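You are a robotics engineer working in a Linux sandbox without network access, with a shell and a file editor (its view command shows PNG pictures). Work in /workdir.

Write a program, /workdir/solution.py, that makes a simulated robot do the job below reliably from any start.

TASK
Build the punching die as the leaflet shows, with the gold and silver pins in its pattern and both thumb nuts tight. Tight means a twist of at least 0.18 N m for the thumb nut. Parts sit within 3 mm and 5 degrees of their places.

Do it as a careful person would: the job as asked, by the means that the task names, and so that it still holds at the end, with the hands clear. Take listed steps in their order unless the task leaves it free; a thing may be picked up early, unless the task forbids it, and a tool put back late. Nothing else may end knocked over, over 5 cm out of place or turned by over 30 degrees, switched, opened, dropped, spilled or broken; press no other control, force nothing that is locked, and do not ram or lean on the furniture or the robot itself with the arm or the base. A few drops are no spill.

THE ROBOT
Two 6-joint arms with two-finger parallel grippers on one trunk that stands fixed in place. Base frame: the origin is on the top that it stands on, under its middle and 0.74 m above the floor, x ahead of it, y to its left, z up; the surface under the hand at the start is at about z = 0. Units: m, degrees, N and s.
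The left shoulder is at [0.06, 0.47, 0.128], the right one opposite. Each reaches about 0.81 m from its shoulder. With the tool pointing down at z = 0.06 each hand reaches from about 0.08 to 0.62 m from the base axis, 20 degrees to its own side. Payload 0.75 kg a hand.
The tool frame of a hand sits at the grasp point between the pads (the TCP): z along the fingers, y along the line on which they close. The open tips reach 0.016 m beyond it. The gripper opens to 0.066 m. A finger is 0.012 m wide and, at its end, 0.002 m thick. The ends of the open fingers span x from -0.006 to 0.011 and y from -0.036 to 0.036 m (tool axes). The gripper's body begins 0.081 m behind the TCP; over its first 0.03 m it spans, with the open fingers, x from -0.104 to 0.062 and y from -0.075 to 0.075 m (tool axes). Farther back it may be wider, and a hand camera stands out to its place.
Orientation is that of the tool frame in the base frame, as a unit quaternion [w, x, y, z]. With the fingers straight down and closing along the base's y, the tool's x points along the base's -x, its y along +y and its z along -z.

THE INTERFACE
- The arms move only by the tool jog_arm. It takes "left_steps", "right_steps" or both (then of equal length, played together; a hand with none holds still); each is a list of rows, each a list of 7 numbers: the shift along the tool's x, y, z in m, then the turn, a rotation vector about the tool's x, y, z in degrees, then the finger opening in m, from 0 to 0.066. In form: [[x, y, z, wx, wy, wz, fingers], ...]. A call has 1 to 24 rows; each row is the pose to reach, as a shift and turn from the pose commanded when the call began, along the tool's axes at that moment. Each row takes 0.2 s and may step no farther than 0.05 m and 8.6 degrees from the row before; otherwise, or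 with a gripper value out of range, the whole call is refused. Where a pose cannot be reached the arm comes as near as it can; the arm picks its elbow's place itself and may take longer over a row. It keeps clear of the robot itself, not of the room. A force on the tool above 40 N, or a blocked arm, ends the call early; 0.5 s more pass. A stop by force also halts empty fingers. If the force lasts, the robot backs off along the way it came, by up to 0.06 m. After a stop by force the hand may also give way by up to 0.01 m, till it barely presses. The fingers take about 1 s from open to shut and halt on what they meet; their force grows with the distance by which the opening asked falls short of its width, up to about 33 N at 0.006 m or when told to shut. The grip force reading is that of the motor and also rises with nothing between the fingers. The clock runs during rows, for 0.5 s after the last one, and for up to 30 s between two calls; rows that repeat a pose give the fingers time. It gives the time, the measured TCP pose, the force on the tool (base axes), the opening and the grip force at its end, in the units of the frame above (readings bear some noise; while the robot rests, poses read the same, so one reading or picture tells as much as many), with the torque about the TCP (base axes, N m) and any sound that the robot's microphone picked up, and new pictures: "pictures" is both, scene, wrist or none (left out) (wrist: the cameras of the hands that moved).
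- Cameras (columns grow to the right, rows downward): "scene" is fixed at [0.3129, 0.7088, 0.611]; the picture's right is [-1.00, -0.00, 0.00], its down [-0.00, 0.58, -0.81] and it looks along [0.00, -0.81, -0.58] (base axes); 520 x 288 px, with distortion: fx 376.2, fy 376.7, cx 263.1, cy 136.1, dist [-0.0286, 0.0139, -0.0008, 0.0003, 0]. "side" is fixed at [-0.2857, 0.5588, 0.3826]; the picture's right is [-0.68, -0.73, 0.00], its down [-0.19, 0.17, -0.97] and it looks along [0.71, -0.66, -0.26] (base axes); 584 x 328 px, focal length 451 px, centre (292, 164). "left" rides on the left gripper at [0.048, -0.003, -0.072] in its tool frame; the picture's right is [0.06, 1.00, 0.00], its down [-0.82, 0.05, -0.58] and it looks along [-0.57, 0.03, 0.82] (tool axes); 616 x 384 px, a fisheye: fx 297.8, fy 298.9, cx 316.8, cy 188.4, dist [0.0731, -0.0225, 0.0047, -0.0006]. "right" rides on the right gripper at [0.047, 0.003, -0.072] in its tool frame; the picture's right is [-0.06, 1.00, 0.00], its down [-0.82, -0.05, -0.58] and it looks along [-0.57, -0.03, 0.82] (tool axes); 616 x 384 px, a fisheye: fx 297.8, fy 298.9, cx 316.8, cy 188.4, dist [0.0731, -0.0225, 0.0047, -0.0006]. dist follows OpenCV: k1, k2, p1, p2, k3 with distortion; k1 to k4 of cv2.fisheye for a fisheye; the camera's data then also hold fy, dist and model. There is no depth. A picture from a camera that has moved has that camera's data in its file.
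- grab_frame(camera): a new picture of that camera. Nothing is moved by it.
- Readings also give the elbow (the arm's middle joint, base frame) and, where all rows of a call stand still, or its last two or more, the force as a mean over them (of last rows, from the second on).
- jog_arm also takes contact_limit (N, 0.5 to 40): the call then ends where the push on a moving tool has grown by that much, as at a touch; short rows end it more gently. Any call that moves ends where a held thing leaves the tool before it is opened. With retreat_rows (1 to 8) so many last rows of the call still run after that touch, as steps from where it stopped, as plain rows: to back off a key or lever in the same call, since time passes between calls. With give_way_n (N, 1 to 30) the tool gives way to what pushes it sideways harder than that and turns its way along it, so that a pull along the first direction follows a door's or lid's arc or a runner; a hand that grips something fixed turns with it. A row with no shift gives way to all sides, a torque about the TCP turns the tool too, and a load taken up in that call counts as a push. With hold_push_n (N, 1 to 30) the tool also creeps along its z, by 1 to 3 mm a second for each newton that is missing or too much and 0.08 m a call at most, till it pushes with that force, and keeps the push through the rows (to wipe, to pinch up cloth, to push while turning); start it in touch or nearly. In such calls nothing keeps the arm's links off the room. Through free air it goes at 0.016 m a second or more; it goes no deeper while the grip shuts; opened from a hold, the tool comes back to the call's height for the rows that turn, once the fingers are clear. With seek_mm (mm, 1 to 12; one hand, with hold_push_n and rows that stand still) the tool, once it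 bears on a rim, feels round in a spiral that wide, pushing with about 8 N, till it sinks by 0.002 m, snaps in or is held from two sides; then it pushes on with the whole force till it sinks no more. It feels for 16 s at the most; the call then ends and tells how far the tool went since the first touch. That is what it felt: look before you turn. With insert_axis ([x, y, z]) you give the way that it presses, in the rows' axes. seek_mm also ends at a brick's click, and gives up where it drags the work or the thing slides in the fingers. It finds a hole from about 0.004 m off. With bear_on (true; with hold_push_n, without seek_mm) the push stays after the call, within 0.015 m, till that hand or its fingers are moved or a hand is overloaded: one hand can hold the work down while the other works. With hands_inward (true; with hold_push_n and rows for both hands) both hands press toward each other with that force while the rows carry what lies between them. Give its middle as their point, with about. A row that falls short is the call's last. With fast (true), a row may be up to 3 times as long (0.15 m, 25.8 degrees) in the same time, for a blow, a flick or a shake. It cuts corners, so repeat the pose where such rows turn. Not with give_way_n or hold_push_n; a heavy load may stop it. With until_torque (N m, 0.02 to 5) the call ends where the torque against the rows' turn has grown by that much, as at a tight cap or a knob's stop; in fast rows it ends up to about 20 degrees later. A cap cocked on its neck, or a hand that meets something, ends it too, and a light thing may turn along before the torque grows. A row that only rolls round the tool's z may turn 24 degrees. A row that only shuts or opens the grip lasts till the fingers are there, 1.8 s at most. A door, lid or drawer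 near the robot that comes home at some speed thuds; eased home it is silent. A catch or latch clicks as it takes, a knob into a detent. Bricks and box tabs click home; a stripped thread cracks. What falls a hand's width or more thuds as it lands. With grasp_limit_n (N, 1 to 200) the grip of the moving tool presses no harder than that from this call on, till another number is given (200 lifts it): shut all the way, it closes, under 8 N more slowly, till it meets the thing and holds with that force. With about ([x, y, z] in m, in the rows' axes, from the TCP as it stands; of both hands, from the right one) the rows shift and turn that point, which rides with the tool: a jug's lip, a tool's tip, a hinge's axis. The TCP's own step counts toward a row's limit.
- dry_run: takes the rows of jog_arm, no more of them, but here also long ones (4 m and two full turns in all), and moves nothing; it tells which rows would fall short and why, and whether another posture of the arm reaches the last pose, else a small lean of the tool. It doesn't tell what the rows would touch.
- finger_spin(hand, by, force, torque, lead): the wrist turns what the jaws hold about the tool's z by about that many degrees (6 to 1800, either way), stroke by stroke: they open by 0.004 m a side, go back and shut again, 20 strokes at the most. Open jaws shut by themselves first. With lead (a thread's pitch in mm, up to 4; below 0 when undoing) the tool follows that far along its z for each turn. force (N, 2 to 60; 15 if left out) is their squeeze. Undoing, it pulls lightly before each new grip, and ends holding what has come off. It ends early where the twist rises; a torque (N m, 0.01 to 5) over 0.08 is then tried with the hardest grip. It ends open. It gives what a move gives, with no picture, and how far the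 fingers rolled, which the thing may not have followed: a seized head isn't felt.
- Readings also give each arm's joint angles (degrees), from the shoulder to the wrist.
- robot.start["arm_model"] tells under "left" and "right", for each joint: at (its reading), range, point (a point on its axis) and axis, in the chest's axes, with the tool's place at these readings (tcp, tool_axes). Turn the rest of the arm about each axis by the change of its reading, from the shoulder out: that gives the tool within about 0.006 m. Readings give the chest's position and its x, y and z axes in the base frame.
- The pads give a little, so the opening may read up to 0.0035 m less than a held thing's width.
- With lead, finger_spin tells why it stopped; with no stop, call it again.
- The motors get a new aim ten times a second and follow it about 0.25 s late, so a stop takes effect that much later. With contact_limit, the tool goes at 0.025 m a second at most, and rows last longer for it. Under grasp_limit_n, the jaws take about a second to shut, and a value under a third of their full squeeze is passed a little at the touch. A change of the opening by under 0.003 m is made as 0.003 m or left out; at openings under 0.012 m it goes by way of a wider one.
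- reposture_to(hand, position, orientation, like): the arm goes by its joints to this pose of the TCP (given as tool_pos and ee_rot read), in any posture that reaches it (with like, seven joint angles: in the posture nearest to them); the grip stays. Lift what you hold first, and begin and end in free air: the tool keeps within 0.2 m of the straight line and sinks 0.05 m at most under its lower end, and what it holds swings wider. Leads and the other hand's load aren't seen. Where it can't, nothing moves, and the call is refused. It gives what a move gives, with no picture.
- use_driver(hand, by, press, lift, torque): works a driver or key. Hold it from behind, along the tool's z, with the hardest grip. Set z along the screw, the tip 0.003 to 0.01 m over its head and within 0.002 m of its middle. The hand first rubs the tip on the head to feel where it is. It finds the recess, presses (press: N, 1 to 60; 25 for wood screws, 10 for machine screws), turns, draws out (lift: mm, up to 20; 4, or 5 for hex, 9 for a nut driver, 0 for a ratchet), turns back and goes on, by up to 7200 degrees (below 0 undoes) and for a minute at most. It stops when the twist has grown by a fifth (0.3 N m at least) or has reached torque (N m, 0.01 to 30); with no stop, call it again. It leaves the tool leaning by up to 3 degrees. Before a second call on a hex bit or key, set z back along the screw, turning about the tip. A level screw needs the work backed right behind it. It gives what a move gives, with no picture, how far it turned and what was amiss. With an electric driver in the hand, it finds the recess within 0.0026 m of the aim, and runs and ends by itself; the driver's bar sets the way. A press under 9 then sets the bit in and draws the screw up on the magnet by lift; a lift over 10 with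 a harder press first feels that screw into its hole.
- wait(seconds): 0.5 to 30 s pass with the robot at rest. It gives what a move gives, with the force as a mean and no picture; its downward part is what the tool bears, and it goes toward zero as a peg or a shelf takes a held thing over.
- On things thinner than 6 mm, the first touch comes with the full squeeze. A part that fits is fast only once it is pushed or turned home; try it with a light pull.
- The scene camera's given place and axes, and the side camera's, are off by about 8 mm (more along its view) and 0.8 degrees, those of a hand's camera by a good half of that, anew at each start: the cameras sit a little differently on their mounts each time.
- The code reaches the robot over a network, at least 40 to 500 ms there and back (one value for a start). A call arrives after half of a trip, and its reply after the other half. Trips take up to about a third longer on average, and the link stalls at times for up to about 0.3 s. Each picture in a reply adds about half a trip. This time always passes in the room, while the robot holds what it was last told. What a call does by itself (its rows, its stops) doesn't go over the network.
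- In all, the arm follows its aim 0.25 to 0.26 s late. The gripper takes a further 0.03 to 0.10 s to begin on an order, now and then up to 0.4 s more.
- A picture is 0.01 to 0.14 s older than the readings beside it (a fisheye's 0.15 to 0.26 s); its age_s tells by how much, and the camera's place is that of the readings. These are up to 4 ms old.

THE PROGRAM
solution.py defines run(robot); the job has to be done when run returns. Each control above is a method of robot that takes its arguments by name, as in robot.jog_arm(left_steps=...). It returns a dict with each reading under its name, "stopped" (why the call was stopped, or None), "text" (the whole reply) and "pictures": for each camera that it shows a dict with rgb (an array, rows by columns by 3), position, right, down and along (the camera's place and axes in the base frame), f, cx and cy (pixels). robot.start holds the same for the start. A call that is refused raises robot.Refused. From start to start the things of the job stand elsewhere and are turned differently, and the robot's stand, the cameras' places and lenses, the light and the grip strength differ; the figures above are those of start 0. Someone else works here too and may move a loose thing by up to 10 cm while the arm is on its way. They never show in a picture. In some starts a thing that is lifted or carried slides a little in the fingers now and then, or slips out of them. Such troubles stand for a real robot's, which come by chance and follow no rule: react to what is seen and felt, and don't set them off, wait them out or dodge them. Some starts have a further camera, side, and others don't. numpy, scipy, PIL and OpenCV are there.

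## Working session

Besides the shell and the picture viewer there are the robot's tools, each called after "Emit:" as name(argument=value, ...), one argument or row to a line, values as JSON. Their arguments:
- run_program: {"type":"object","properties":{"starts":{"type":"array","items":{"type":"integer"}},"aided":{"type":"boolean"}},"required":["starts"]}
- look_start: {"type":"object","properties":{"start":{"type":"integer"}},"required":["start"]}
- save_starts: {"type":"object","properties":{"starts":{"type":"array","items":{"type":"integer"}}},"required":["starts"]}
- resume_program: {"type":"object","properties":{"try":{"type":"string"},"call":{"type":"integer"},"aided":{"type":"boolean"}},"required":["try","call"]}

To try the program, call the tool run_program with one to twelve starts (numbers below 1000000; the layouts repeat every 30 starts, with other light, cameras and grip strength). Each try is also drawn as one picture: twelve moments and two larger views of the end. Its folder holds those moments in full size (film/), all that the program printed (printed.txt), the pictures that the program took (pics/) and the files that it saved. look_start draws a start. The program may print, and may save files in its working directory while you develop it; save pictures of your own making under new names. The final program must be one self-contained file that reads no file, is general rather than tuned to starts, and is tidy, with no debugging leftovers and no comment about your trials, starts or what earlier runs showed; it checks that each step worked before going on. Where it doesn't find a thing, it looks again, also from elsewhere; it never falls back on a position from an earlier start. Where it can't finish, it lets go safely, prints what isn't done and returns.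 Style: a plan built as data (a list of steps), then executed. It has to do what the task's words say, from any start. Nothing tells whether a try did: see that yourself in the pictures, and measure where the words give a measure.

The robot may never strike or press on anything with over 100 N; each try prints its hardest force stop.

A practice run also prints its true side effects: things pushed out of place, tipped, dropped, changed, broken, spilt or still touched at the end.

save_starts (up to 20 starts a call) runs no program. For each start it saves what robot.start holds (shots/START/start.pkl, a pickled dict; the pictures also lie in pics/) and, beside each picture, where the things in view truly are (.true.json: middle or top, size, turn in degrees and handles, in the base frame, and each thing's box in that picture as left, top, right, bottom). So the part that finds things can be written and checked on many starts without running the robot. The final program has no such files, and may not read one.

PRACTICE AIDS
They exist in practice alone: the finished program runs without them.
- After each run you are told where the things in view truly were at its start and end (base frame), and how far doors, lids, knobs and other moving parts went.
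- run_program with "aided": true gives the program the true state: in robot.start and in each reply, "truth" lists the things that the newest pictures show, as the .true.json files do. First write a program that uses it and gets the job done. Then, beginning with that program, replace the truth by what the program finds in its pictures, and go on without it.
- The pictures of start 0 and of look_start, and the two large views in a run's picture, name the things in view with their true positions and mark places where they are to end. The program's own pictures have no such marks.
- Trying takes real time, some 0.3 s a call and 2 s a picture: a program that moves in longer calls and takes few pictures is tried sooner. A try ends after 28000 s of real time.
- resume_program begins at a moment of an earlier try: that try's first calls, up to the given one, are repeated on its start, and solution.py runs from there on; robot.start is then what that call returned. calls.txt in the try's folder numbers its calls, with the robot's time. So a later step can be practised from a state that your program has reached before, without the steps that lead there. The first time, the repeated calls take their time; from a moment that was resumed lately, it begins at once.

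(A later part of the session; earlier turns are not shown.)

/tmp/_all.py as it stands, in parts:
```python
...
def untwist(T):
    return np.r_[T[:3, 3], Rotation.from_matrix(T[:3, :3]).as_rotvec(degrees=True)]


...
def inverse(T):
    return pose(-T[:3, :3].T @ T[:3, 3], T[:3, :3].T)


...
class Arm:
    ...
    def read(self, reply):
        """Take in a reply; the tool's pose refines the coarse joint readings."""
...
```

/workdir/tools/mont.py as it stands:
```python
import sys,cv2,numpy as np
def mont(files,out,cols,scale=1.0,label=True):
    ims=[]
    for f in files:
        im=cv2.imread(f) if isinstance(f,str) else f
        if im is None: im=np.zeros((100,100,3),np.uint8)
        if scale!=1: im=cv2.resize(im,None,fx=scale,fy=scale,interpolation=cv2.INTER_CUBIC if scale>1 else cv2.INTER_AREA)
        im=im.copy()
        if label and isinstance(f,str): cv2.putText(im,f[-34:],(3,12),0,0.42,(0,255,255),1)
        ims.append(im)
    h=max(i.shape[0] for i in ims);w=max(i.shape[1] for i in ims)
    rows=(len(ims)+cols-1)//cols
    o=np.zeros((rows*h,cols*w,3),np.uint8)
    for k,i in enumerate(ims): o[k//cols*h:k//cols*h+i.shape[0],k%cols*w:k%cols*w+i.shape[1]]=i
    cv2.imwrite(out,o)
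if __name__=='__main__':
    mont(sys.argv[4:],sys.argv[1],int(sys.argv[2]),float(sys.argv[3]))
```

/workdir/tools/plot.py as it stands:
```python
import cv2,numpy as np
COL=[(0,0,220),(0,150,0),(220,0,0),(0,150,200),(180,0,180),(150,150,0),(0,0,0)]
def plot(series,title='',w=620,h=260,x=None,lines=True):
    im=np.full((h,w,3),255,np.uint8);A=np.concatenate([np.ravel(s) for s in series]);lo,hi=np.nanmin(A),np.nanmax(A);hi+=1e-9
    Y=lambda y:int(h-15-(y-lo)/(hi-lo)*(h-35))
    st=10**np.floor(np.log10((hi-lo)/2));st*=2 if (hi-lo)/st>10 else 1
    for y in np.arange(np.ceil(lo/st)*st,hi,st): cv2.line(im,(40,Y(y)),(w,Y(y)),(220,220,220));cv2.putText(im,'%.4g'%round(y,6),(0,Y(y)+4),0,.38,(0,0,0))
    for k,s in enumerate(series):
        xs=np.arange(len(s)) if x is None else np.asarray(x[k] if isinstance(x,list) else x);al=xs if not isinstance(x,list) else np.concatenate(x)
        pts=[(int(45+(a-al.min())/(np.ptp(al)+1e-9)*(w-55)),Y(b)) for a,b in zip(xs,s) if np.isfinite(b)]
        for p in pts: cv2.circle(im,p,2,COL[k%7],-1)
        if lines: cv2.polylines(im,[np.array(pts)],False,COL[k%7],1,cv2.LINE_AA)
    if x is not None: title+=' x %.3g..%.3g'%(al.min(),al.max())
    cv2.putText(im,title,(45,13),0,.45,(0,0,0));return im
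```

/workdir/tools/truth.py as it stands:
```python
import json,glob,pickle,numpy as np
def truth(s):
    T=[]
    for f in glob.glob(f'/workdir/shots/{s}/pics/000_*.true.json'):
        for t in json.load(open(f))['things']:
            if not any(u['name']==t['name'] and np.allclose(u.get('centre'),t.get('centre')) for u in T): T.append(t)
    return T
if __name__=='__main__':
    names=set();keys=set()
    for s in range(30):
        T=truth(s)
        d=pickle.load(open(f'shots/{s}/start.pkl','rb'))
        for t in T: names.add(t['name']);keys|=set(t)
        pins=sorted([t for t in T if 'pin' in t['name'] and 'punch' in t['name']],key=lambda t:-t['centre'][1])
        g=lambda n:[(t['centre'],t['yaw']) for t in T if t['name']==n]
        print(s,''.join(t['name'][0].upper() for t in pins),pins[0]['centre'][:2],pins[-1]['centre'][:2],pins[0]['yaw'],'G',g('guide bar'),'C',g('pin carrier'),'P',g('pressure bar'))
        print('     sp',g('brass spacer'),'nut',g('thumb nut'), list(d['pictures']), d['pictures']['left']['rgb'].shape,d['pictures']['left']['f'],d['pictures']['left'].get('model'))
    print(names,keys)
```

```bash
cd /workdir && cat src/f_job.py
```

```text
# ---------------------------------------------------------------- seeing

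SEEN = 0.45                    # share of a thing's outline that has to lie on edges
OVER_ALL = POST_TOP + 22       # what travels keeps above this height
ON_TABLE = np.array([1, 1, 0.02, 0.005, 0.005, 1])
SEATED = np.array([0.3, 0.3, 0.1, 0.4, 0.4, 0])
PADS = shift(3, 0, 12)         # where the pads bear, in the tool frame

# Places of the hand (x, y, z, yaw) from which the left or the right camera overlooks the table.
LOOKOUTS = {'left': ((265, 150, 290, 0), (215, 230, 260, 0), (350, 170, 260, 0), (170, 130, 270, 0)),
            'right': ((265, -150, 290, 0), (330, -365, 290, 90), (380, -170, 250, 0), (170, -130, 270, 0))}


class Bench:
    """The arms, the things on the table, and the ways to look at them."""

    def __init__(self, robot):
        self.world = world = World()
        self.arms = {name: Arm(robot, world, name) for name in ('left', 'right')}
        self.one = {kind: Thing(world, kind) for kind in (DIE, TRAY, RACK, *BARS)}
        self.die, self.tray, self.rack = self.one[DIE], self.one[TRAY], self.one[RACK]
        riders = [Thing(world, kind, self.tray, offset) for kind, offset in ON_TRAY]
        riders += [Thing(world, GOLD_PIN, self.rack, shift(x, 0, RACK_FLOOR - 2)) for x in RACK_HOLES]
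        for thing in riders:
            world.loosen(thing, SEATED + (0, 0, 2 * (thing.kind in PINS), 0, 0, 0))

    def riders(self, base):
        return [base] + [thing for thing in self.world.things if thing.rides_on(base) and thing is not base]

    def match(self, view, things, need=SEEN):
        """Fit things to a view; the map keeps the result only if the first of them is there."""
        saved = self.world.save()
        snap(self, view, things)  #D
        shares = self.world.fit(view, things)
        overlay(self, view, things, shares, saved)  #D
        if shares[0] < need:
            self.world.restore(saved)
            return {}
        return dict(zip(things, shares))

    def wake(self, hand):
        """Find out how the camera sits on the hand, from the fingers in its picture."""
        arm = self.arms[hand]
        arm.get_in_step()
        fingers = Thing(self.world, Kind('fingers', finger_shape(arm.opening), (0, 0, 0), ''), arm.hand)
        if not self.match(arm.view(), [fingers]):
            raise Trouble(f'the {hand} camera does not show its fingers')
        self.world.things.remove(fingers)

    def make_way(self, arm):
        for other in self.arms.values():
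            if other is not arm and other.hand.pose()[1, 3] * other.side < 350:
                other.travel(flat(240, 400 * other.side, 200, 0) @ DOWN, 200)

    def spot(self, view, thing):
        """Look for a long thing anywhere in a view. One view says little about tilts, so doubt is kept."""
        before, was_known, best = self.world.save(), thing.known, (0.6, None)
        group, heading = self.riders(thing), yaw_of(thing.pose()) if thing.known else 90
        for guess in candidates(view, thing.kind, RAIL_TOP * (thing.kind in BARS), 3):
            ways = sorted((guess, guess @ turn(z=180)), key=lambda T: -np.cos((yaw_of(T) - heading) * DEG))
            for T in ways[:1 + (thing is self.tray and not was_known)]:
                self.world.put(thing, None, T, ON_TABLE * (60, 60, 1, 1, 1, 20))
                self.world.anchor(view, thing, 4)
                rough = self.world.doubt.copy()
                snap(self, view, group)  #D
                shares = self.world.fit(view, group)
                overlay(self, view, group, shares, before)  #D
                share = (shares[0] + np.median(shares)) / 2
                if share > best[0]:
                    self.world.doubt = rough
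                    self.world.anchor(view, thing, 1.5)
                    best = share, self.world.save()
                self.world.restore(before)
            if best[0] > 0.8:
                break
        thing.known = was_known
        if best[1]:
            self.world.restore(best[1])
            for member in group:
                member.known = True
        return best[1] is not None

    def overlook(self, arm, thing):
        """A pose of the hand from which its camera has the whole length of a thing in view."""
        x, y = thing.pose()[:2, 3]
        ways = [arm.raised(flat(x, y, 260, yaw_of(thing.pose()) + side) @ shift(-35) @ DOWN, 0) for side in (-90, 90)
                if arm.angles_for(flat(250, 200 * arm.side, 200, yaw_of(thing.pose()) + side) @ DOWN) is not None]
        return min(ways, key=lambda T: abs(arm.reach(T)[5]))

    def find(self, hand, kind, first=0):
        """Look from one place after another until a long thing has been seen from end to end."""
        arm, thing = self.arms[hand], self.one[kind]
        places = [flat(*place) @ DOWN for place in np.roll(LOOKOUTS[hand], -first, 0)]
        self.make_way(arm)
        for place in [None] * thing.known + places:
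            for closer in (place is None, True):
                arm.travel(self.overlook(arm, thing) if closer else place, OVER_ALL + 60)
                view = arm.view()
                if not self.spot(view, thing):
                    break
                ends = carry(thing.pose(), [(x * kind.length / 2, 0, kind.height) for x in (-1, 1)])
                if closer or view.shows(view.pixels(ends)).all():
                    return view
        raise Trouble(f'the {kind.name} is nowhere to be seen')

    def learn_arm(self, hand):
        """See the die from several sides: how it seems to move tells the errors of the joint readings."""
        arm = self.arms[hand]
        self.find(hand, DIE)
        for x, y, z, yaw in ((40, 35, 210, 0), (170, 0, 170, -70), (110, 30, 135, 10)):
            arm.travel(self.die.pose() @ flat(x * arm.side, y, z, yaw * arm.side - 90) @ DOWN, OVER_ALL)
            self.observe(arm, self.die, (0.1, 4))
            log('learn', arm.joints.offset, untwist(self.die.pose())[[0, 1, 5]])  #D

    def sort_pins(self):
        """Tell the gold pins in the rack from the silver ones: they are longer, so their heads stand higher."""
        pins = self.riders(self.rack)[1:]
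        for along, ahead in ((-70, -40), (70, -40), (-30, 10), (30, 10), (-120, -60), (120, -60)):
            arm = self.arms['left' if along > 0 else 'right']
            x, y, _ = carry(self.rack.pose(), (along, 0, 0))
            self.make_way(arm)
            arm.travel(arm.raised(shift(x + ahead, y, 190) @ DOWN, 0), OVER_ALL)
            self.observe(arm, self.rack, (2, 8))
            pins.sort(key=lambda pin: pin.offset[2, 3])
            log('heights', np.array([pin.offset[2, 3] for pin in self.riders(self.rack)[1:]]))  #D
            if along > 0 and pins[4].offset[2, 3] - pins[3].offset[2, 3] > 1.8:
                for number, pin in enumerate(pins):
                    pin.kind = SILVER_PIN if number < 4 else GOLD_PIN
                    self.world.put(pin, self.rack, self.rack.pose() @ shift(pin.offset[0, 3], 0, RACK_FLOOR), SEATED)
                return
        raise Trouble('the gold pins cannot be told from the silver ones')

    def observe(self, arm, thing, doubts=(2, 6)):
        """Measure a thing on the table, and all that rides on it, from where the hand is."""
        view = arm.view()
        for doubt in doubts:
            self.world.loosen(thing, ON_TABLE * (doubt, doubt, 1, 1, 1, doubt / 3))
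            view.shares = self.match(view, self.riders(thing))
            if view.shares:
                return view
        raise Trouble(f'the {thing.kind.name} is not where it was')

    def measure_held(self, arm, part, view, looseness):
        """Find out how a part lies between the pads; give how far its foot has strayed."""
        ends = feet(part.kind)
        before = carry(part.offset, ends)
        self.world.loosen(part, looseness, arm.hand.pose() @ PADS)
        if not self.match(view, [part]):
            raise Trouble(f'the {part.kind.name} has slipped')
        log('  held', untwist(inverse(PADS) @ part.offset @ DOWN)[:3], carry(part.offset, ends) - before, 'w', arm.opening)  #D
        return np.linalg.norm(carry(part.offset, ends) - before, axis=1).max()


def feet(kind):
    """The points of a part that have to meet a post or a hole."""
    return [(x, 0, 0) for x in ((0,) if kind.round else POSTS.values())]


# ---------------------------------------------------------------- handling

# Where one try after another aims, along the tool's x and y, in units of the part's play.
FEELERS = ((0, 0), (1, 0), (-1, 0), (0, 0), (2, 0), (-2, 0), (0, 1), (0, -1))


class Job(Bench):
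    """The steps of the plan."""

    def room(self, points, but):
        """Distance from points to the nearest thing, other than those left out."""
        return min(thing.kind.shape.distance(carry(inverse(thing.pose()), points))
                   for thing in self.world.things if thing.known and thing not in but)

    def choose(self, arm, options, opening, but, rise):
        """Of (cost, hand pose) pairs, the one with the easiest reach and enough room for the gripper."""
        best, points = (np.inf, None), gripper_points(opening)
        for cost, T in options:
            angles = arm.angles_for(shift(z=rise) @ T)
            if angles is not None and arm.angles_for(T) is not None:
                cost += max(50 - angles[2], 0) + abs(angles[5]) / 30
                if cost < best[0]:
                    cost += 3 * max(8 - self.room(carry(T, points), but), 0)
                    best = min(best, (cost, T), key=lambda pair: pair[0])
        return best

    def grip_for(self, arm, part):
        """The cost of the best grip on a part, and the hand's pose for it."""
        kind = part.kind
        options = [(lean / 2, part.pose() @ shift(z=kind.tips + 4) @ turn(z=yaw) @ turn(y=-lean) @ DOWN
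                    @ inverse(PADS) @ shift(3 * (kind is NUT)))
                   for yaw in range(0, 360, 15 if kind.round else 180) for lean in (0, 10, 20)[:1 + 2 * (kind in PINS)]]
        return self.choose(arm, options, kind.width + 12, (part, part.base), 40)

    def look_at(self, arm, part, doubts):
        """Measure a part that lies somewhere, along with what it lies on."""
        if self.observe(arm, part.base or part, doubts).shares[part] < SEEN:
            raise Trouble(f'the {part.kind.name} is not where it was')

    def close_in(self, arm, part):
        """Bring the open fingers round a part."""
        kind = part.kind
        cost, hold = self.grip_for(arm, part)
        if hold is None:
            raise Trouble(f'the {kind.name} is beyond the reach of the {arm.name} arm')
        log('pick', kind.name, cost, arm.angles_for(hold))  #D
        grip, height = inverse(part.pose()) @ hold, kind.height - kind.tips + 4
        self.make_way(arm)
        arm.grip = OPEN
        arm.travel(shift(z=height + 20) @ hold, OVER_ALL + 16)
        self.look_at(arm, part, (2, 6))
        arm.grip = kind.width + 12
        arm.slide(arm.hover(part.pose() @ grip, height))
        self.look_at(arm, part, (0.2,))
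        pads = carry(PADS, [(0, 0, 0)] if kind.round else [(-25, 0, 0), (25, 0, 0)])
        arm.aim(part.pose() @ grip, pads, 0.8, height, 6)
        arm.dip((arm.hand.pose() - part.pose() @ grip)[2, 3], push=2)
        self.look_at(arm, part, (0.2,))
        log('closed in', untwist(inverse(grip) @ inverse(part.pose()) @ arm.hand.pose()))  #D

    def pick(self, arm, part):
        kind = part.kind
        self.close_in(arm, part)
        arm.set_grip(0)
        log('grip', arm.opening)  #D
        if not kind.fits(arm.opening):
            raise Trouble(f'the fingers missed the {kind.name}')
        lies = inverse(arm.hand.pose()) @ part.pose()
        centred = shift(y=-carry(lies, (0, 0, kind.tips + 4))[1]) @ lies
        self.world.put(part, arm.hand, arm.hand.pose() @ centred, (0.7, 0.4, 0.5, 1, 1, 1), arm.hand.pose() @ PADS)
        arm.slide(shift(z=40) @ arm.hand.pose(), free=False)
        if kind not in PINS:
            self.measure_held(arm, part, arm.view(), (0.3, 0.1, 0.3, 0.2, 0.5, 0.2))

    def travel_with(self, arm, part, goal):
        """Carry a part over everything to where the hand is at the goal."""
        arm.travel(goal, OVER_ALL + (goal - goal @ part.offset)[2, 3])

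    def let_go(self, arm, part, base, T, sigmas):
        arm.set_grip(part.kind.width + 10)
        self.world.put(part, base, T, sigmas)
        arm.slide(shift(z=max(30, OVER_ALL - arm.hand.pose()[2, 3])) @ arm.hand.pose(), free=False)

    def set_down(self, arm, part):
        """Put a ring on the table where both hands can get at it."""
        spots = [shift(x, y) for x in range(210, 400, 10) for y in range(-90, 100, 15)]
        spots = [T for T in spots if all(a.angles_for(shift(z=90) @ T @ DOWN) is not None for a in self.arms.values())]
        spot = max(spots, key=lambda T: min(self.room(carry(T, [(0, 0, 5)]), [part]), 45)
                   - abs(T[1, 3]) / 20 - T[0, 3] / 50)
        options = [(0, spot @ turn(z=yaw) @ inverse(part.offset)) for yaw in range(0, 360, 15)]
        hold = self.choose(arm, options, part.kind.width + 10, [part], 50)[1]
        self.travel_with(arm, part, arm.hover(hold, 8))
        self.measure_held(arm, part, arm.view(), (1, 0.2, 1, 0.5, 1.5, 0))
        arm.dip(part.pose()[2, 3] + 1.5, push=1)
        log('down', untwist(part.pose()))  #D
        self.let_go(arm, part, None, flat(*part.pose()[:2, 3], 0), ON_TABLE * (1, 1, 1, 1, 1, 0))

    def thread(self, arm, part, onto, target, seat):
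        """Get a held part started on its post or in its hole. target() is where its foot comes in."""
        kind = part.kind
        options = [(0, target() @ flat(0, 0, -seat, yaw) @ inverse(part.offset))
                   for yaw in range(0, 360, 15 if kind.round else 180)]
        cost, hold = self.choose(arm, options, kind.width + 10, (part, onto), seat + 25)
        if hold is None:
            raise Trouble(f'the die is beyond the reach of the {arm.name} arm')
        heading = turn(z=yaw_of(inverse(target()) @ hold @ part.offset))
        log('thread', kind.name, cost, arm.angles_for(hold))  #D

        def goal(*place):
            return target() @ shift(*place) @ heading @ inverse(part.offset)

        ends, sink = feet(kind), min(seat, 5) * 0.6
        for attempt, nudge in enumerate(np.multiply(FEELERS, kind.play)):
            aside = arm.raised(goal(0, 65, 20), 0)
            if attempt:
                arm.travel(aside, aside[2, 3])
            else:
                self.travel_with(arm, part, aside)
            self.measure_held(arm, part, self.observe(arm, self.die), (1, 0.2, 1, 0.5, 1.5, 0.3))
            arm.travel(arm.hover(goal(0, 0, 0), 4), goal(0, 0, 16)[2, 3])
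            if kind.round:
                self.observe(arm, self.die, (0.1,))
            arm.aim(goal(0, 0, 0) @ shift(*nudge), carry(part.offset, ends), 0.3 if kind in PINS else 0.45, 3.5, 16)
            arm.dip(carry(inverse(target()) @ part.pose(), ends)[:, 2].max() + 7, slack=3, push=1)
            self.measure_held(arm, part, arm.view(), (0.3, 0.1, 0.3, 0.2, 0.2 if kind in PINS else 1.5, 0.2))
            at = carry(inverse(target()) @ part.pose(), ends)
            log('dipped', attempt, at - ends @ heading[:3, :3].T)  #D
            if at[:, 2].max() < -sink:
                return goal
        raise Trouble(f'the {kind.name} does not go in')

    def fetch(self, arm, kind):
        """Get a part of that kind into the hand, by way of the other hand if need be."""
        part = min((thing for thing in self.world.things if thing.kind is kind and not thing.rides_on(self.die)),
                   key=lambda thing: np.linalg.norm(thing.pose()[:3, 3] - arm.joints.shoulder)
                   - 1000 * any(thing.rides_on(a.hand) for a in self.arms.values()))
        other = self.arms['left' if arm.name == 'right' else 'right']
        self.part = part
        if not part.known:
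            raise Trouble(f'the {kind.name} is lost')
        if not part.rides_on(arm.hand):
            if not part.rides_on(other.hand) and self.grip_for(arm, part)[1] is None:
                self.pick(other, part)
            if part.rides_on(other.hand):
                self.set_down(other, part)
            self.pick(arm, part)
        return part

    def mount(self, kind, hand, onto, x, mouth, seat):
        """Fetch a part, start it at the height of the mouth and lower it to its seat."""
        arm, onto = self.arms[hand], self.one[onto]
        part = self.fetch(arm, kind)
        if onto is not self.die:
            self.world.loosen(onto, (0.2, 0.2, 0, 0, 0, 0.08))
        goal = self.thread(arm, part, onto, lambda: onto.pose() @ shift(x, 0, mouth), mouth - seat)
        if mouth - seat > 7:
            arm.slide(arm.hover(goal(0, 0, seat - mouth), 3), 6, free=False)
            left = arm.dip((arm.hand.pose() - goal(0, 0, seat - mouth))[2, 3] + 0.5, push=3)
            log('seated', left)  #D
        place = shift(x, 0, onto.offset[2, 3] + seat)
        self.let_go(arm, part, self.die, self.die.pose() @ place, (0.3, 0.3, 2, 0.1, 0.1, 0.05))
        shares = self.observe(arm, self.die).shares
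        log('mounted', shares[part], untwist(inverse(place) @ part.offset))  #D
        self.world.put(part, self.die, self.die.pose() @ place, (0.3, 0.3, 0.1, 0.05, 0.05, 0.1))

    def screw(self, hand, down_to, torque):
        """Turn the nut on that hand's post until it is down to a height, or until the twist is reached."""
        arm = self.arms[hand]
        nut, = (part for part in self.riders(self.die) if part.kind is NUT and part.offset[0, 3] * arm.side > 0)
        for _ in range(9):
            self.world.loosen(nut, (0, 0, 0.6, 0, 0, 0))
            self.close_in(arm, nut)
            turns = (nut.offset[2, 3] - down_to) / PITCH
            log('nut at', nut.offset[2, 3], np.sqrt(self.world.doubt[nut.index, nut.index][2, 2]))  #D
            if turns < 0.2:
                return
            rolled, tight = arm.spin(min(turns, 1.6) * 360, torque)
            nut.nudge(np.array([0, 0, -rolled / 360 * PITCH, 0, 0, 0]))
            log('spun', rolled, tight, untwist(inverse(nut.pose()) @ arm.hand.pose()), arm.opening, arm.joints.angles)  #D
            if tight:
                return
        raise Trouble(f'the {hand} thumb nut does not run down')

    def recover(self):
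        """After a mishap: find out what the hands hold, lift them, and find again what has moved."""
        for arm in self.arms.values():
            for part in self.riders(arm.hand)[1:]:
                if not part.kind.fits(arm.opening):
                    self.world.put(part, None, part.pose(), ON_TABLE)
                    part.known = False
            if len(self.riders(arm.hand)) == 1 and arm.grip == 0:
                arm.set_grip(arm.opening + 10)
            here = arm.hand.pose()
            arm.travel(arm.raised(here, OVER_ALL + 50), 0)
        fixture = self.part.base or self.part
        if fixture in self.one.values():
            self.find('left' if fixture.pose()[1, 3] > 50 else 'right', fixture.kind)

    def stand_clear(self):
        self.make_way(None)


# ---------------------------------------------------------------- the plan

def on_posts(kind, seat):
    return [('mount', kind, hand, DIE, x, POST_TOP, seat) for hand, x in POSTS.items()]


def in_holes(kind, holes):
    return [('mount', kind, 'left' if hole <= 4 else 'right', PIN_CARRIER, PIN_HOLES[hole - 1], 8, 18 - kind.height)
            for hole in holes]


TIGHT = 0.3
PLAN = [('wake', 'left'), ('wake', 'right'),
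        ('learn_arm', 'right'), ('find', 'right', GUIDE_BAR, 1), ('find', 'right', PIN_CARRIER, 1),
        ('find', 'right', PRESSURE_BAR, 1), ('find', 'right', RACK, 2),
        ('learn_arm', 'left'), ('find', 'left', TRAY, 1), ('sort_pins',),
        *on_posts(SPACER, 18),
        ('mount', GUIDE_BAR, 'right', DIE, 0, POST_TOP, 23),
        *on_posts(BUFFER, 37),
        ('mount', PIN_CARRIER, 'right', DIE, 0, POST_TOP, 57),
        *in_holes(GOLD_PIN, (1, 3, 8, 6)),
        *in_holes(SILVER_PIN, (7, 5, 2, 4)),
        ('mount', PRESSURE_BAR, 'right', DIE, 0, POST_TOP, 75),
        *on_posts(NUT, 89),
        ('screw', 'right', 83.8, TIGHT), ('screw', 'left', 75, TIGHT), ('screw', 'right', 75, TIGHT), ('screw', 'left', 75, TIGHT),
        ('stand_clear',)]


def run(robot):
    job = Job(robot)
    for step in PLAN:
        getattr(job, step[0])(*step[1:])
```

```bash
cd /workdir && cat src/z_dev.py build.py tools/ed.py tools/ctx.sh dev/dry.py dev/off.py; ls exp dev tools; ls | head -50
```

```text
# ======== development harness (not part of the final program)
import pickle, traceback, base64, zlib, time, os
np.set_printoptions(precision=2, suppress=True, linewidth=200)
Kind.__repr__ = lambda s: s.name
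_TRUE = []
MOVES = []; _LOG = []; _N = [0]; _ROBOT = [None]
def log(*a):
    a = [round(float(x), 2) if isinstance(x, (float, np.floating)) else x for x in a]
    a = [x.ravel() if isinstance(x, np.ndarray) else x for x in a]
    with open('log.txt', 'a') as f: print(f'[{_ROBOT[0].count if _ROBOT[0] else 0}]', *a, file=f)
class _Counted:
    def __init__(s, robot, count): s.r = robot; s.count = count; s.start = robot.start; s.Refused = robot.Refused; s.last = robot.start
    def __getattr__(s, name):
        f = getattr(s.r, name)
        def call(**kw):
            s.count += 1; s.last = f(**kw)
            extra = [l for l in s.last['text'].split('\n') if l and not l.startswith(('left_', 'right_', 'chest', 'time', 'left joints', 'right joints'))]
            if extra or name not in ('jog_arm', 'reposture_to'): log('TEXT', name, {k: v for k, v in kw.items() if 'steps' not in k}, extra, s.last['stopped'])
            if 'truth' in s.last and kw.get('pictures', 'none') != 'none':
                with open('truth.pkl', 'ab') as g: pickle.dump((s.count, s.last['truth']), g)
            return s.last
        return call
def _state(job):
    plain = (int, float, bool, str, np.ndarray, type(None), np.floating, np.bool_, tuple)
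    fr = job.world.frames; kinds = {id(v): k for k, v in globals().items() if isinstance(v, Kind)}
    def enc(v):
        if isinstance(v, Frame): return ('F', fr.index(v))
        if isinstance(v, Kind): return ('K', kinds.get(id(v)))
        if isinstance(v, plain): return ('V', v)
    def attrs(o): return {k: enc(v) for k, v in vars(o).items() if enc(v)}
    return dict(frames=[attrs(f) for f in fr], arms={k: attrs(a) for k, a in job.arms.items()}, job=attrs(job), doubt=job.world.doubt.astype(np.float64))
def _load(job, st):
    fr = job.world.frames
    while len(fr) < len(st['frames']): Frame(job.world, None, shift())
    def dec(e): return fr[e[1]] if e[0] == 'F' else globals().get(e[1] or '') if e[0] == 'K' else e[1]
    for o, a in [*zip(fr, st['frames']), *((job.arms[k], a) for k, a in st['arms'].items()), (job, st['job'])]:
        for k, e in a.items(): setattr(o, k, dec(e))
    job.world.doubt = st['doubt']
def snap(job, view, things):
    _N[0] += 1
    if _ROBOT[0] is None: return
    st = _state(job)
    if not os.path.exists(f'v{view.call}.png'): cv2.imwrite(f'v{view.call}.png', view.image[..., ::-1].astype(np.uint8))
    with open('fits.pkl', 'ab') as f: pickle.dump(zlib.compress(pickle.dumps(dict(n=_N[0], call=view.call, opening=view.opening, hand=[k for k, a in job.arms.items() if a.camera is view.camera][0], things=[job.world.frames.index(t) for t in things], state=st)), 1), f)
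def overlay(job, view, things, shares, saved):
    ch = ''
    if hasattr(job.world, 'last'):
        ch = f'prior {np.linalg.norm(job.world.last[2]):.1f} n {len(job.world.last[1])}'
    log(f' fit#{_N[0]}', ' '.join(f'{t.kind.name[:6]}:{s:.2f}' for t, s in zip(things, shares) if s > 0 or t is things[0]), ch)
RESUME = None
LAST = None
def run(robot):
    first, count, st = RESUME if RESUME else (0, 0, None)
    robot = _ROBOT[0] = _Counted(robot, count)
    job = Job(robot); t0 = time.time()
    if st:
        _load(job, pickle.loads(zlib.decompress(base64.b64decode(st))))
    try:
        if first < 0:
            number, step = -1, ()
            return experiment(job, robot)
        for number, step in list(enumerate(PLAN))[first:LAST]:
            with open('checks.pkl', 'ab') as f: pickle.dump((number, robot.count, base64.b64encode(zlib.compress(pickle.dumps(_state(job))))), f)
            log('STEP', number, *step, 't', robot.last['time_s'], 'real', time.time() - t0, time.strftime('%X'))
            for attempt in range(3):
                try:
                    if attempt: job.recover()
                    getattr(job, step[0])(*step[1:]); break
                except Trouble as e:
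                    log('TROUBLE', e); print('trouble', number, robot.count, e)
                    if attempt == 2 or step[0] not in ('mount', 'screw'): raise
        for t in job.one.values(): log('MAP', t.kind, untwist(t.pose())[[0, 1, 5]])
        print('all steps done', robot.count, robot.last['time_s'])
    except Exception as e:
        log(traceback.format_exc()); print('failed at', number, *step[:3], repr(e))
    finally:
        pickle.dump(MOVES, open('moves.pkl', 'wb'))
#!/usr/bin/env python3
"""build.py [final] [resume RUN STEP]"""
import sys,glob,pickle,re
a=sys.argv[1:]
src=''.join(open(f).read() for f in sorted(glob.glob('/workdir/src/[a-y]_*.py')))
if 'final' in a:
    src=''.join(l for l in src.splitlines(True) if not l.rstrip().endswith('#D'))
else:
    dev=open('/workdir/src/z_dev.py').read()
    if 'resume' in a:
        run,step=a[a.index('resume')+1:][:2];r=run.split('/')+['*'];d=glob.glob(f'/workdir/runs/{int(r[0]):03d}_start{r[1]}')[0];f=open(d+'/checks.pkl','rb')
        while True:
            c=pickle.load(f)
            if c[0]==int(step): break
        if 'as' in a: c=(int(a[a.index('as')+1]),*c[1:])
        dev=dev.replace('RESUME = None',f'RESUME = {c!r}');print('resume',d.split('/')[-1],'call',c[1])
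    if 'exp' in a:
        import zlib,base64
        run,n,file=a[a.index('exp')+1:][:3];r=run.split('/')+['*'];d=glob.glob(f'/workdir/runs/{int(r[0]):03d}_start{r[1]}')[0];f=open(d+'/fits.pkl','rb')
        while True:
            e=pickle.loads(zlib.decompress(pickle.load(f)))
            if e['n']==int(n): break
        c=(-1,e['call'],base64.b64encode(zlib.compress(pickle.dumps(e['state']))))
        dev=dev.replace('RESUME = None',f'RESUME = {c!r}')+open(file).read();print('resume',d.split('/')[-1],'call',c[1])
    if 'upto' in a: dev=dev.replace('LAST = None','LAST = '+a[a.index('upto')+1])
    src+=dev
open('/workdir/solution.py','w').write(src);compile(src,'solution.py','exec')
def sub(f,*pairs):
    p='/workdir/src/'+f;s=open(p).read()
    for a,b in zip(pairs[::2],pairs[1::2]):
        assert s.count(a)==1,(s.count(a),a)
        s=s.replace(a,b)
    open(p,'w').write(s)
#!/bin/bash
# ctx.sh RUN START FROMCALL TOCALL
d=$(ls -d /workdir/runs/$(printf %03d $1)_start$2)
awk -v a=$3 -v b=$4 '{n=substr($1,2)+0; if($1 ~ /^\[[0-9]+\]$/ && n>=a && n<=b) print}' $d/log.txt | grep -v "   step" | { [ -n "$5" ] && cat || grep -v '   aim'; } | tr -s ' ' | sed -e "s/; the commanded pose is now the measured one//g" -e "s/TEXT jog_arm.*/TEXT/" -e 's/\.\([0-9][0-9]\)[0-9]\+/.\1/g' | cut -c1-${W:-190}
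"""kinematic dry run without vision: code paths, reach, clearance"""
exec(open('/workdir/dev/off.py').read())
LAY=pickle.load(open('/workdir/dev/layouts.pkl','rb'))
class Refused(Exception): pass
class Kin:
    Refused=Refused
    def __init__(s,n):
        s.start=start(n);s.count=0;j=Job(Fake(s.start));s.q={h:a.joints.angles.copy() for h,a in j.arms.items()};s.sh={h:a.joints.shoulder for h,a in j.arms.items()}
        s.cmd={h:chain(s.sh[h],s.q[h])[0] for h in s.q};s.leads=j.arms['left'].leads.copy();s.w={h:66 for h in s.q};s.t=0;s.pics=0;s.path=[]
    def go(s,h,T):
        a=joint_angles(s.sh[h],T);s.cmd[h]=T
        if a is None: return False
        s.q[h]=np.clip(s.q[h],a-s.leads[1],a-s.leads[0]);s.path.append((h,s.q[h],s.w[h],s.count));return True
    def reply(s,text=''):
        s.count+=1;s.t+=.8;r=dict(stopped=None,text=text,time_s=s.t,pictures=s.start['pictures'])
        for h,side in(('left',1),('right',-1)):
            T=chain(s.sh[h],s.q[h])[0];r[h+'_tool_pos']=T[:3,3]/1000;r[h+'_ee_rot']=np.roll(Rotation.from_matrix(T[:3,:3]).as_quat(),1)
            r[h+'_joint angles']=np.insert(s.q[h]*(-side,1,1,-side,1,-side),2,0);r[h+'_grip_width']=s.w[h]/1000;r[h+'_ft_force']=[0,0,0];r[h+'_moment']=[0,0,0]
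        return r
    def reposture_to(s,hand,position,orientation,**k):
        s.go(hand,pose(np.array(position)*1000,Rotation.from_quat(np.roll(orientation,-1)).as_matrix()));return s.reply()
    def finger_spin(s,hand,by,**k):
        s.w[hand]=35;r=s.reply(f'fingers rolled: {by}');n=[t for t in s.job.riders(s.job.die) if t.kind is NUT and t.offset[0,3]*s.job.arms[hand].side>0][0];r['stopped']='the twist rose' if n.offset[2,3]-by/360*1.25<83 else None;return r
    def wait(s,**k): return s.reply()
    def jog_arm(s,left_steps=None,right_steps=None,pictures='none',**k):
        s.pics+=pictures!='none'
        for h,rows in(('left',left_steps),('right',right_steps)):
            if rows is None: continue
            assert 1<=len(rows)<=24;o=s.cmd[h];prev=np.eye(4)
            for r in rows:
                M=twist(np.r_[np.array(r[:3])*1000,r[3:6]]);d=untwist(inverse(prev)@M);prev=M;s.t+=.2
                assert np.linalg.norm(d[:3])<=50 and np.linalg.norm(d[3:])<=8.6 and 0<=r[6]<=.066,(d,r)
                if not s.go(h,o@M): return s.reply('out of reach')
                if r[6]>0: s.w[h]=r[6]*1000
                else:
                    a=s.job.arms[h];p=carry(chain(s.sh[h],s.q[h])[0],[(3,0,12)])
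                    t=min([t for t in s.job.world.things if t.kind.tips],key=lambda t:t.kind.shape.distance(carry(inverse(t.pose()),p)));s.w[h]=t.kind.width-1
        return s.reply()
def dry(n,verbose=False):
    r=Kin(n);job=r.job=Job(r);rng=np.random.default_rng(n);L=dict(LAY[n]);L['die']=flat(298+rng.normal()*8,-24+rng.normal()*8,0,90+rng.normal()*3);_LINES.clear()
    job.world.fit=lambda v,th:np.full(len(th),.9)
    def spot(view,thing):
        job.world.put(thing,None,L[thing.kind.name],ON_TABLE)
        for m in job.riders(thing): m.known=True
        return True
    job.spot=spot
    def sort_pins():
        for i in(0,3,6,7): job.riders(job.rack)[1+i].kind=SILVER_PIN
        for p in job.riders(job.rack)[1:]: p.offset[2,3]=6
    job.sort_pins=sort_pins
    try:
        for k,step in enumerate(PLAN): getattr(job,step[0])(*step[1:])
        res='ok'
    except Trouble as e: res=f'FAIL {k} {step[:3]} {e}'
    return res,r,job
if __name__=='__main__':
    for n in map(int,sys.argv[1:]) if sys.argv[1:] else range(30):
        res,r,job=dry(n)
        cs=[(float(l.split('[')[0].split()[-1]),l.split('[')[0]) for l in _LINES if l.startswith(('pick','thread'))]
        print(n,res,r.count,r.pics,round(r.t),[c[1][:24] for c in sorted(cs)[-2:]])
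import sys,os,glob;sys.path.insert(0,'/workdir/tools')
os.system('/workdir/build.py -o' if 0 else 'true')
_src=''.join(open(f).read() for f in sorted(glob.glob('/workdir/src/*.py')));open('/tmp/_all.py','w').write(_src)
exec(compile(_src,'/tmp/_all.py','exec'))
from mont import mont
from plot import plot
from truth import truth
import json
_LINES=[]
def log(*a): _LINES.append(' '.join(map(str,a)))
class Fake:
    count=0
    def __init__(s,start): s.start=start
    def jog_arm(s,**k): return s.start
def start(s): return pickle.load(open(f'/workdir/shots/{s}/start.pkl','rb'))
def draw(job,view,things,scale=2,txt='',crop=None):
    im=cv2.resize(view.image[...,::-1].astype(np.uint8),None,fx=scale,fy=scale,interpolation=cv2.INTER_CUBIC)
    m=Marks(job.world,view,things)
    if len(m.pixel):
        d,st=view.nearest_edges(m,2)
        for u,a,b in zip(m.pixel,d,st): cv2.circle(im,tuple(np.round(((u+0.5)*scale-0.5)*16).astype(int).tolist()),int(7*scale**.7),(0,255,0) if abs(a)<.9 and b>2 else (255,0,255),-1,cv2.LINE_AA,4)
    if crop: im=im[int(crop[1]*scale):int(crop[3]*scale),int(crop[0]*scale):int(crop[2]*scale)].copy()
    cv2.putText(im,txt,(3,14),0,.5,(0,255,255),1)
    return im
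def rundir(r): r=str(r).split('/')+['*'];return glob.glob(f'/workdir/runs/{int(r[0]):03d}_start{r[1]}')[0]
def fits(r):
    out={};f=open(rundir(r)+'/fits.pkl','rb')
    try:
        while True: e=pickle.loads(zlib.decompress(pickle.load(f)));out[e['n']]=e
    except EOFError: return out
_S0=start(0)
def recall(r,e,base=0):
    job=Job(Fake(_S0));_load(job,e['state']);arm=job.arms[e['hand']]
    j=dict(_S0['pictures'][e['hand']]);j['rgb']=cv2.imread(rundir(r)+f"/v{e['call']}.png")[...,::-1].copy()
    v=View(j,arm.camera);v.mask_fingers(e['opening']);v.call=e['call'];v.opening=e['opening']
    return job,v,[job.world.frames[n] for n in e['things'] if isinstance(job.world.frames[n],Thing)]

def show(r,ns,out='/workdir/v/m1.png',cols=3,scale=0.85,crop=None,refit=True):
    F=fits(r);ims=[]
    for n in ns:
        job,v,th=recall(r,F[n]);sh=job.world.fit(v,th) if refit else [0]
        ims.append(draw(job,v,th,scale,f'#{n} c{v.call} {th[0].kind.name} {sh[0]:.2f}',crop))
    mont(ims,out,cols)
dev:
ba.py
ba10.pkl
base0.py
cal_finger.py
col.py
dry.py
e1.py
e2.py
e3.py
e4.py
e5.py
e6.py
err.py
errs.pkl
fingers.pkl
kin.py
layouts.pkl
layouts.py
ld.py
mount.pkl
off.py
resp.py
shp.py
t1.py
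t2.py
t3.py
tones.pkl
vis0.py
vis1.py
vis2.py

exp:
ledge.py
nut.py
nut2.py

tools:
ctx.sh
ed.py
mont.py
plot.py
truth.py
build.py
dev
exp
pics
runs
shots
solution.py
src
start0
tools
v
```

```bash
cd /workdir && cat exp/ledge.py exp/nut.py exp/nut2.py
```

```text
def experiment(job, robot):
    arm = job.arms['right']; part = job.riders(arm.hand)[1]; ends = feet(part.kind)
    heading = turn(z=180 * round(yaw_of(inverse(job.die.pose()) @ part.pose()) / 180))
    def goal(*place): return job.die.pose() @ shift(*place) @ heading @ inverse(part.offset)
    def look(tag):
        v = arm.view(); d0 = job.die.pose()
        job.world.loosen(job.die, ON_TABLE * (0.5, 0.5, 1, 1, 1, 0.15)); job.match(v, [job.die])
        job.measure_held(arm, part, v, (0.3, 0.1, 0.3, 0.2, 2, 0.2))
        at = carry(inverse(job.die.pose()) @ part.pose(), ends) - ends @ heading[:3, :3].T
        log('EXP', tag, at, 'die', untwist(inverse(d0) @ job.die.pose())[[0, 1, 5]], 'F', robot.last['right_ft_force'])
        return at
    def wiggle(depth, a0, a4, rows=23):
        start, fall = arm.joints.angles, -arm.effect(arm.hand.pose()[:3, 3])[2]
        order = start + arm.leads.mean(0) + SHOULDER * np.ptp(arm.leads, axis=0) / 2
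        orders = []
        for i in range(1, rows + 1):
            w = np.zeros(6); w[0] = a0 * np.sin(2 * np.pi * i / 5.75); w[4] = a4 * np.sin(2 * np.pi * i / 3.83)
            orders.append(order + w + SHOULDER * depth * i / rows / fall[1])
        arm.play(orders + orders[-1:])
    look('start')
    for a0, a4 in ((0.3, 0.6), (0.5, 1.0)):
      for k, (dx, dy) in enumerate(((0, 0), (1, 0), (-1, 0), (0, 1), (0, -1), (0.5, 0.5))):
        arm.slide(goal(0, 0, 86), 6, free=False)
        arm.aim(goal(dx, dy, 81), carry(part.offset, ends), 0.5, 3.5, 2)
        at = look(f'{a0} {k} aimed {dx} {dy}')
        wiggle(at[:, 2].max() - 76, a0, a4)
        at = look(f'{a0} {k} wiggled')

def roll(arm, degrees):
    count = int(np.ceil(abs(degrees) / 22))
    steps = [[0, 0, 0, 0, 0, float(a), arm.grip / 1000] for a in np.r_[np.linspace(0, degrees, count + 1)[1:], degrees]]
    reply = arm.read(arm.robot.jog_arm(**{arm.name + '_steps': steps}, pictures='none'))
    arm.told = arm.told + np.eye(6)[5] * degrees
    if reply['stopped']: raise Trouble(reply['stopped'])
    return reply

def strokes(self, hand, down_to, limit):
    arm = self.arms[hand]
    nut, = (part for part in self.riders(self.die) if part.kind is NUT and part.offset[0, 3] * arm.side > 0)
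    self.world.loosen(nut, (0, 0, 0.6, 0, 0, 0))
    self.close_in(arm, nut)
    seat = inverse(PADS) @ shift(3)
    for stroke in range(10):
        arm.set_grip(40)
        roll(arm, -150 - arm.joints.angles[5])
        self.world.loosen(nut, (0, 0, 0.3, 0, 0, 0))
        self.look_at(arm, nut, (0.3, 2))
        def hold():
            T = nut.pose() @ shift(z=9) @ DOWN @ seat
            return T @ turn(z=yaw_of(inverse(T) @ arm.hand.pose()))
        log('EXP', hand, stroke, 'nut z', nut.offset[2, 3], 'hand off', untwist(inverse(hold()) @ arm.hand.pose()), 'die', untwist(self.die.pose())[[0, 1, 5]])
        if nut.offset[2, 3] < down_to: break
        arm.aim(hold(), [(0, 0, 12)], 0.5, 0, 3)
        log('EXP    aimed', untwist(inverse(hold()) @ arm.hand.pose()))
        arm.set_grip(0)
        tight = False
        fine = nut.offset[2, 3] < 84.2
        for seg in range(10 if fine else 3):
            r = roll(arm, 30 if fine else 100)
            log('EXP       ', arm.joints.angles[5], 'lag', (arm.told - arm.joints.angles)[5], 'M', r[hand + '_moment'], 'F', r[hand + '_ft_force'], 'w', arm.opening, untwist(inverse(hold()) @ arm.hand.pose())[:3])
            nut.nudge(np.array([0, 0, -(30 if fine else 100) / 360 * PITCH, 0, 0, 0]))
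            tight += abs(r[hand + '_moment'][2]) > limit
            if tight > 2: break
        if tight > 2: break
    arm.set_grip(40)
    arm.slide(shift(z=30) @ arm.hand.pose(), free=False)
    self.look_at(arm, nut, (0.3, 2))
    log('EXP end', nut.offset[2, 3], 'die', untwist(self.die.pose())[[0, 1, 5]])

def experiment(job, robot):
    strokes(job, 'right', 84.3, 0.3)
    strokes(job, 'left', 70, 0.3)
    strokes(job, 'right', 70, 0.3)
    strokes(job, 'left', 70, 0.3)

def roll(arm, degrees):
    count = int(np.ceil(abs(degrees) / 22))
    steps = [[0, 0, 0, 0, 0, float(a), arm.grip / 1000] for a in np.r_[np.linspace(0, degrees, count + 1)[1:], degrees]]
    reply = arm.read(arm.robot.jog_arm(**{arm.name + '_steps': steps}, pictures='none'))
    arm.told = arm.told + np.eye(6)[5] * degrees
    if reply['stopped']: raise Trouble(reply['stopped'])
    return reply


def strokes(self, hand, down_to, plan):
    arm = self.arms[hand]
    nut, = (part for part in self.riders(self.die) if part.kind is NUT and part.offset[0, 3] * arm.side > 0)
    self.world.loosen(nut, (0, 0, 0.6, 0, 0, 0))
    self.close_in(arm, nut)
    tights = 0
    for stroke in range(14):
        seat = inverse(PADS) @ shift(3 - (plan[tights] if tights < len(plan) else 0))
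        arm.set_grip(40)
        roll(arm, (-60 if tights else -150) - arm.joints.angles[5])
        self.world.loosen(nut, (0, 0, 0.3, 0, 0, 0))
        self.look_at(arm, nut, (0.3, 2))
        def hold():
            T = nut.pose() @ shift(z=9) @ DOWN @ seat
            return T @ turn(z=yaw_of(inverse(T) @ arm.hand.pose()))
        tr = [(t['centre'], t['yaw']) for t in arm.robot.last.get('truth', []) if 'nut' in t['name']]
        log('EXP', hand, stroke, 'nut z', nut.offset[2, 3], 'hand off', untwist(inverse(hold()) @ arm.hand.pose()), 'die', untwist(self.die.pose())[[0, 1, 5]], tr)
        if nut.offset[2, 3] < down_to or tights >= len(plan): break
        arm.aim(hold(), [(0, 0, 12)], 0.5, 0, 4)
        high = (arm.hand.pose() - hold())[2, 3]
        if high > 1: arm.dip(high + 0.5, push=1)
        log('EXP    aimed', plan[tights], untwist(inverse(hold()) @ arm.hand.pose()))
        arm.set_grip(0)
        tight = 0; rows = []
        step = 6 if tights else 15 if nut.offset[2, 3] < 83.3 else 100
        for seg in range(8 if tights else 300 // step):
            r = roll(arm, step)
            rows.append([(arm.told - arm.joints.angles)[5], r[hand + '_moment'][2], arm.opening, *untwist(inverse(hold()) @ arm.hand.pose())[:2]])
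            if not tights: nut.nudge(np.array([0, 0, -step / 360 * PITCH, 0, 0, 0]))
            if not tights and r[hand + '_moment'][2] > 0.2: tight = 1; break
        if step < 100:
            for name, col in zip(('lag', 'Mz', 'w', 'x', 'y'), np.array(rows).T): log('EXP      ', name, col)
        if tights or tight: tights += 1
    arm.set_grip(40)
    arm.slide(shift(z=30) @ arm.hand.pose(), free=False)

def experiment(job, robot):
    strokes(job, 'right', 84.5, [0])
    strokes(job, 'left', 70, [0, 3, 1.5, 0])
    strokes(job, 'right', 70, [0, 3, 1.5, 4.5])
    strokes(job, 'left', 70, [3, 3])
```

```bash
cd /workdir && cp -r src src_v3 && cat > /tmp/a.py <<'E'
exec(open('/workdir/dev/off.py').read())
LAY=pickle.load(open('/workdir/dev/layouts.pkl','rb'))
for n in range(0,30,2):
    L=LAY[n];g=L['guide bar']
    print(n,untwist(g)[[0,1,5]],[untwist(inverse(g)@L[k])[[0,1,5]].round(1) for k in ('pin carrier','pressure bar')],untwist(L['rack'])[[0,1,5]],untwist(L['tray'])[[0,1,5]])
E
python3 /tmp/a.py; ls runs | tail -20; grep -h "TEXT" runs/022_start{5,6,9}/log.txt | grep -v finger_spin | cut -c1-260 | head -20
```

```text
0 [ 398. -254.   13.] [array([   0.7, -107.9,    0. ]), array([  0.7, -54.6,   0. ])] [449.25 -43.75  94.56] [416.   207.5    5.71]
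2 [ 304. -231.   -5.] [array([   0.4, -108.4,    0. ]), array([  0.8, -55.1,   0. ])] [419.38 -12.38  75.02] [236.   236.5  -23.57]
4 [ 342. -237.   -4.] [array([  -0.4, -108.3,    0. ]), array([ -0.2, -55.1,   0. ])] [394.5  -34.75  98.9 ] [433.   213.    15.88]
6 [ 325. -217.    7.] [array([  -1.1, -107.7,    0. ]), array([ -0.6, -54.3,   0. ])] [415.5  -19.75  88.4 ] [412.5  237.5  -28.69]
8 [ 409. -243.   10.] [array([   0.3, -107.7,    0. ]), array([  0.5, -54.9,   0. ])] [431.   -33.12  94.56] [452.   218.    -3.81]
10 [ 268. -259.   -6.] [array([   0.2, -107.6,    0. ]), array([  0.8, -55.2,   0. ])] [430.   -17.12  75.3 ] [341. 211.   0.]
12 [ 325. -288.    3.] [array([   0.4, -107.2,    0. ]), array([  0.2, -54.1,   0. ])] [429.12 -36.12  95.94] [325.   223.5   19.49]
14 [ 365. -260.   -4.] [array([  -0.4, -108.3,    0. ]), array([ -0.2, -55.1,   0. ])] [424.5   -6.88 104.48] [349.5  241.5   22.69]
16 [ 314. -264.   17.] [array([  -0.5, -107.6,    0. ]), array([  0.1, -54.4,   0. ])] [421.88 -36.12  84.76] [361.5  224.5   -7.18]
18 [ 305. -259.  -14.] [array([   0.2, -108.2,    0. ]), array([  0.2, -54.6,   0. ])] [440.75 -19.    92.5 ] [300.   241.5  -10.56]
20 [ 313. -231.   -9.] [array([  -0.1, -108.3,    0. ]), array([ -0.3, -55.7,   0. ])] [425.62 -31.12  98.9 ] [312.5  205.5   -9.62]
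22 [ 371. -255.  -19.] [array([  -0.8, -108.2,    0. ]), array([ -0.1, -55. ,   0. ])] [424.88 -21.88  88.63] [330.5  259.     2.86]
24 [ 380. -223.    4.] [array([   0.4, -108.3,    0. ]), array([  0.2, -55.1,   0. ])] [406.75 -10.    87.27] [217.5  216.     9.15]
26 [ 422. -275.  -26.] [array([   0.3, -107.8,    0. ]), array([ -0.1, -54.6,   0. ])] [439.5  -17.    64.25] [220.   242.   -17.24]
28 [ 291. -278.   -3.] [array([  -0.3, -108.2,    0. ]), array([ -0.1, -55.1,   0. ])] [427.5  -34.75  78.33] [279.5  244.5  -18.43]
021_start35
021_start43
021_start5
021_start6
021_start64
021_start68
022_start1
022_start11
022_start12
022_start13
022_start2
022_start5
022_start6
022_start7
022_start8
022_start9
023_start8
024_start8
025_start11
026_start11
[121] TEXT jog_arm {'pictures': 'wrist'} ['stopped in row 1 (right hand): the held thing left the tool; the commanded pose is now the measured one'] stopped in row 1 (right hand): the held thing left the tool; the commanded pose is now the measured one
[269] TEXT jog_arm {'pictures': 'none'} ['stopped in row 13 (right hand): the held thing left the tool; the commanded pose is now the measured one'] stopped in row 13 (right hand): the held thing left the tool; the commanded pose is now the measured one
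[280] TEXT jog_arm {'pictures': 'none'} ['stops so far: 1, the hardest at 52 N', 'stopped in row 7 (right hand): the force on the tool passed its limit at 52 N (the readings are from after the stop); the commanded pose is now the measured one'] stopped in row 
[281] TEXT jog_arm {'pictures': 'none'} ['stops so far: 1, the hardest at 52 N'] None
[282] TEXT jog_arm {'pictures': 'none'} ['stops so far: 1, the hardest at 52 N'] None
[283] TEXT reposture_to {'hand': 'right', 'position': [0.30549892455592803, -0.19412085556282638, 0.19314563246663385], 'orientation': [-0.05999385597919877, 0.9813626657410538, -0.1777353641202196, 0.041691676332486396]} ['stops so far: 1, the hardest at 52 N
[284] TEXT jog_arm {'pictures': 'none'} ['stops so far: 1, the hardest at 52 N'] None
[285] TEXT jog_arm {'pictures': 'wrist'} ['stops so far: 1, the hardest at 52 N'] None
[286] TEXT jog_arm {'pictures': 'none'} ['stops so far: 1, the hardest at 52 N'] None
[287] TEXT jog_arm {'pictures': 'wrist'} ['stops so far: 1, the hardest at 52 N'] None
[288] TEXT jog_arm {'pictures': 'none'} ['stops so far: 1, the hardest at 52 N'] None
[289] TEXT jog_arm {'pictures': 'wrist'} ['stops so far: 1, the hardest at 52 N'] None
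[290] TEXT jog_arm {'pictures': 'none'} ['stops so far: 1, the hardest at 52 N'] None
[291] TEXT jog_arm {'pictures': 'none'} ['stops so far: 1, the hardest at 52 N'] None
[292] TEXT jog_arm {'pictures': 'none'} ['stops so far: 1, the hardest at 52 N'] None
[293] TEXT jog_arm {'pictures': 'none'} ['stops so far: 1, the hardest at 52 N'] None
[294] TEXT jog_arm {'pictures': 'none'} ['stops so far: 1, the hardest at 52 N'] None
[295] TEXT jog_arm {'pictures': 'none'} ['stops so far: 1, the hardest at 52 N'] None
[296] TEXT jog_arm {'pictures': 'none'} ['stops so far: 1, the hardest at 52 N'] None
[297] TEXT jog_arm {'pictures': 'none'} ['stops so far: 1, the hardest at 52 N'] None
```

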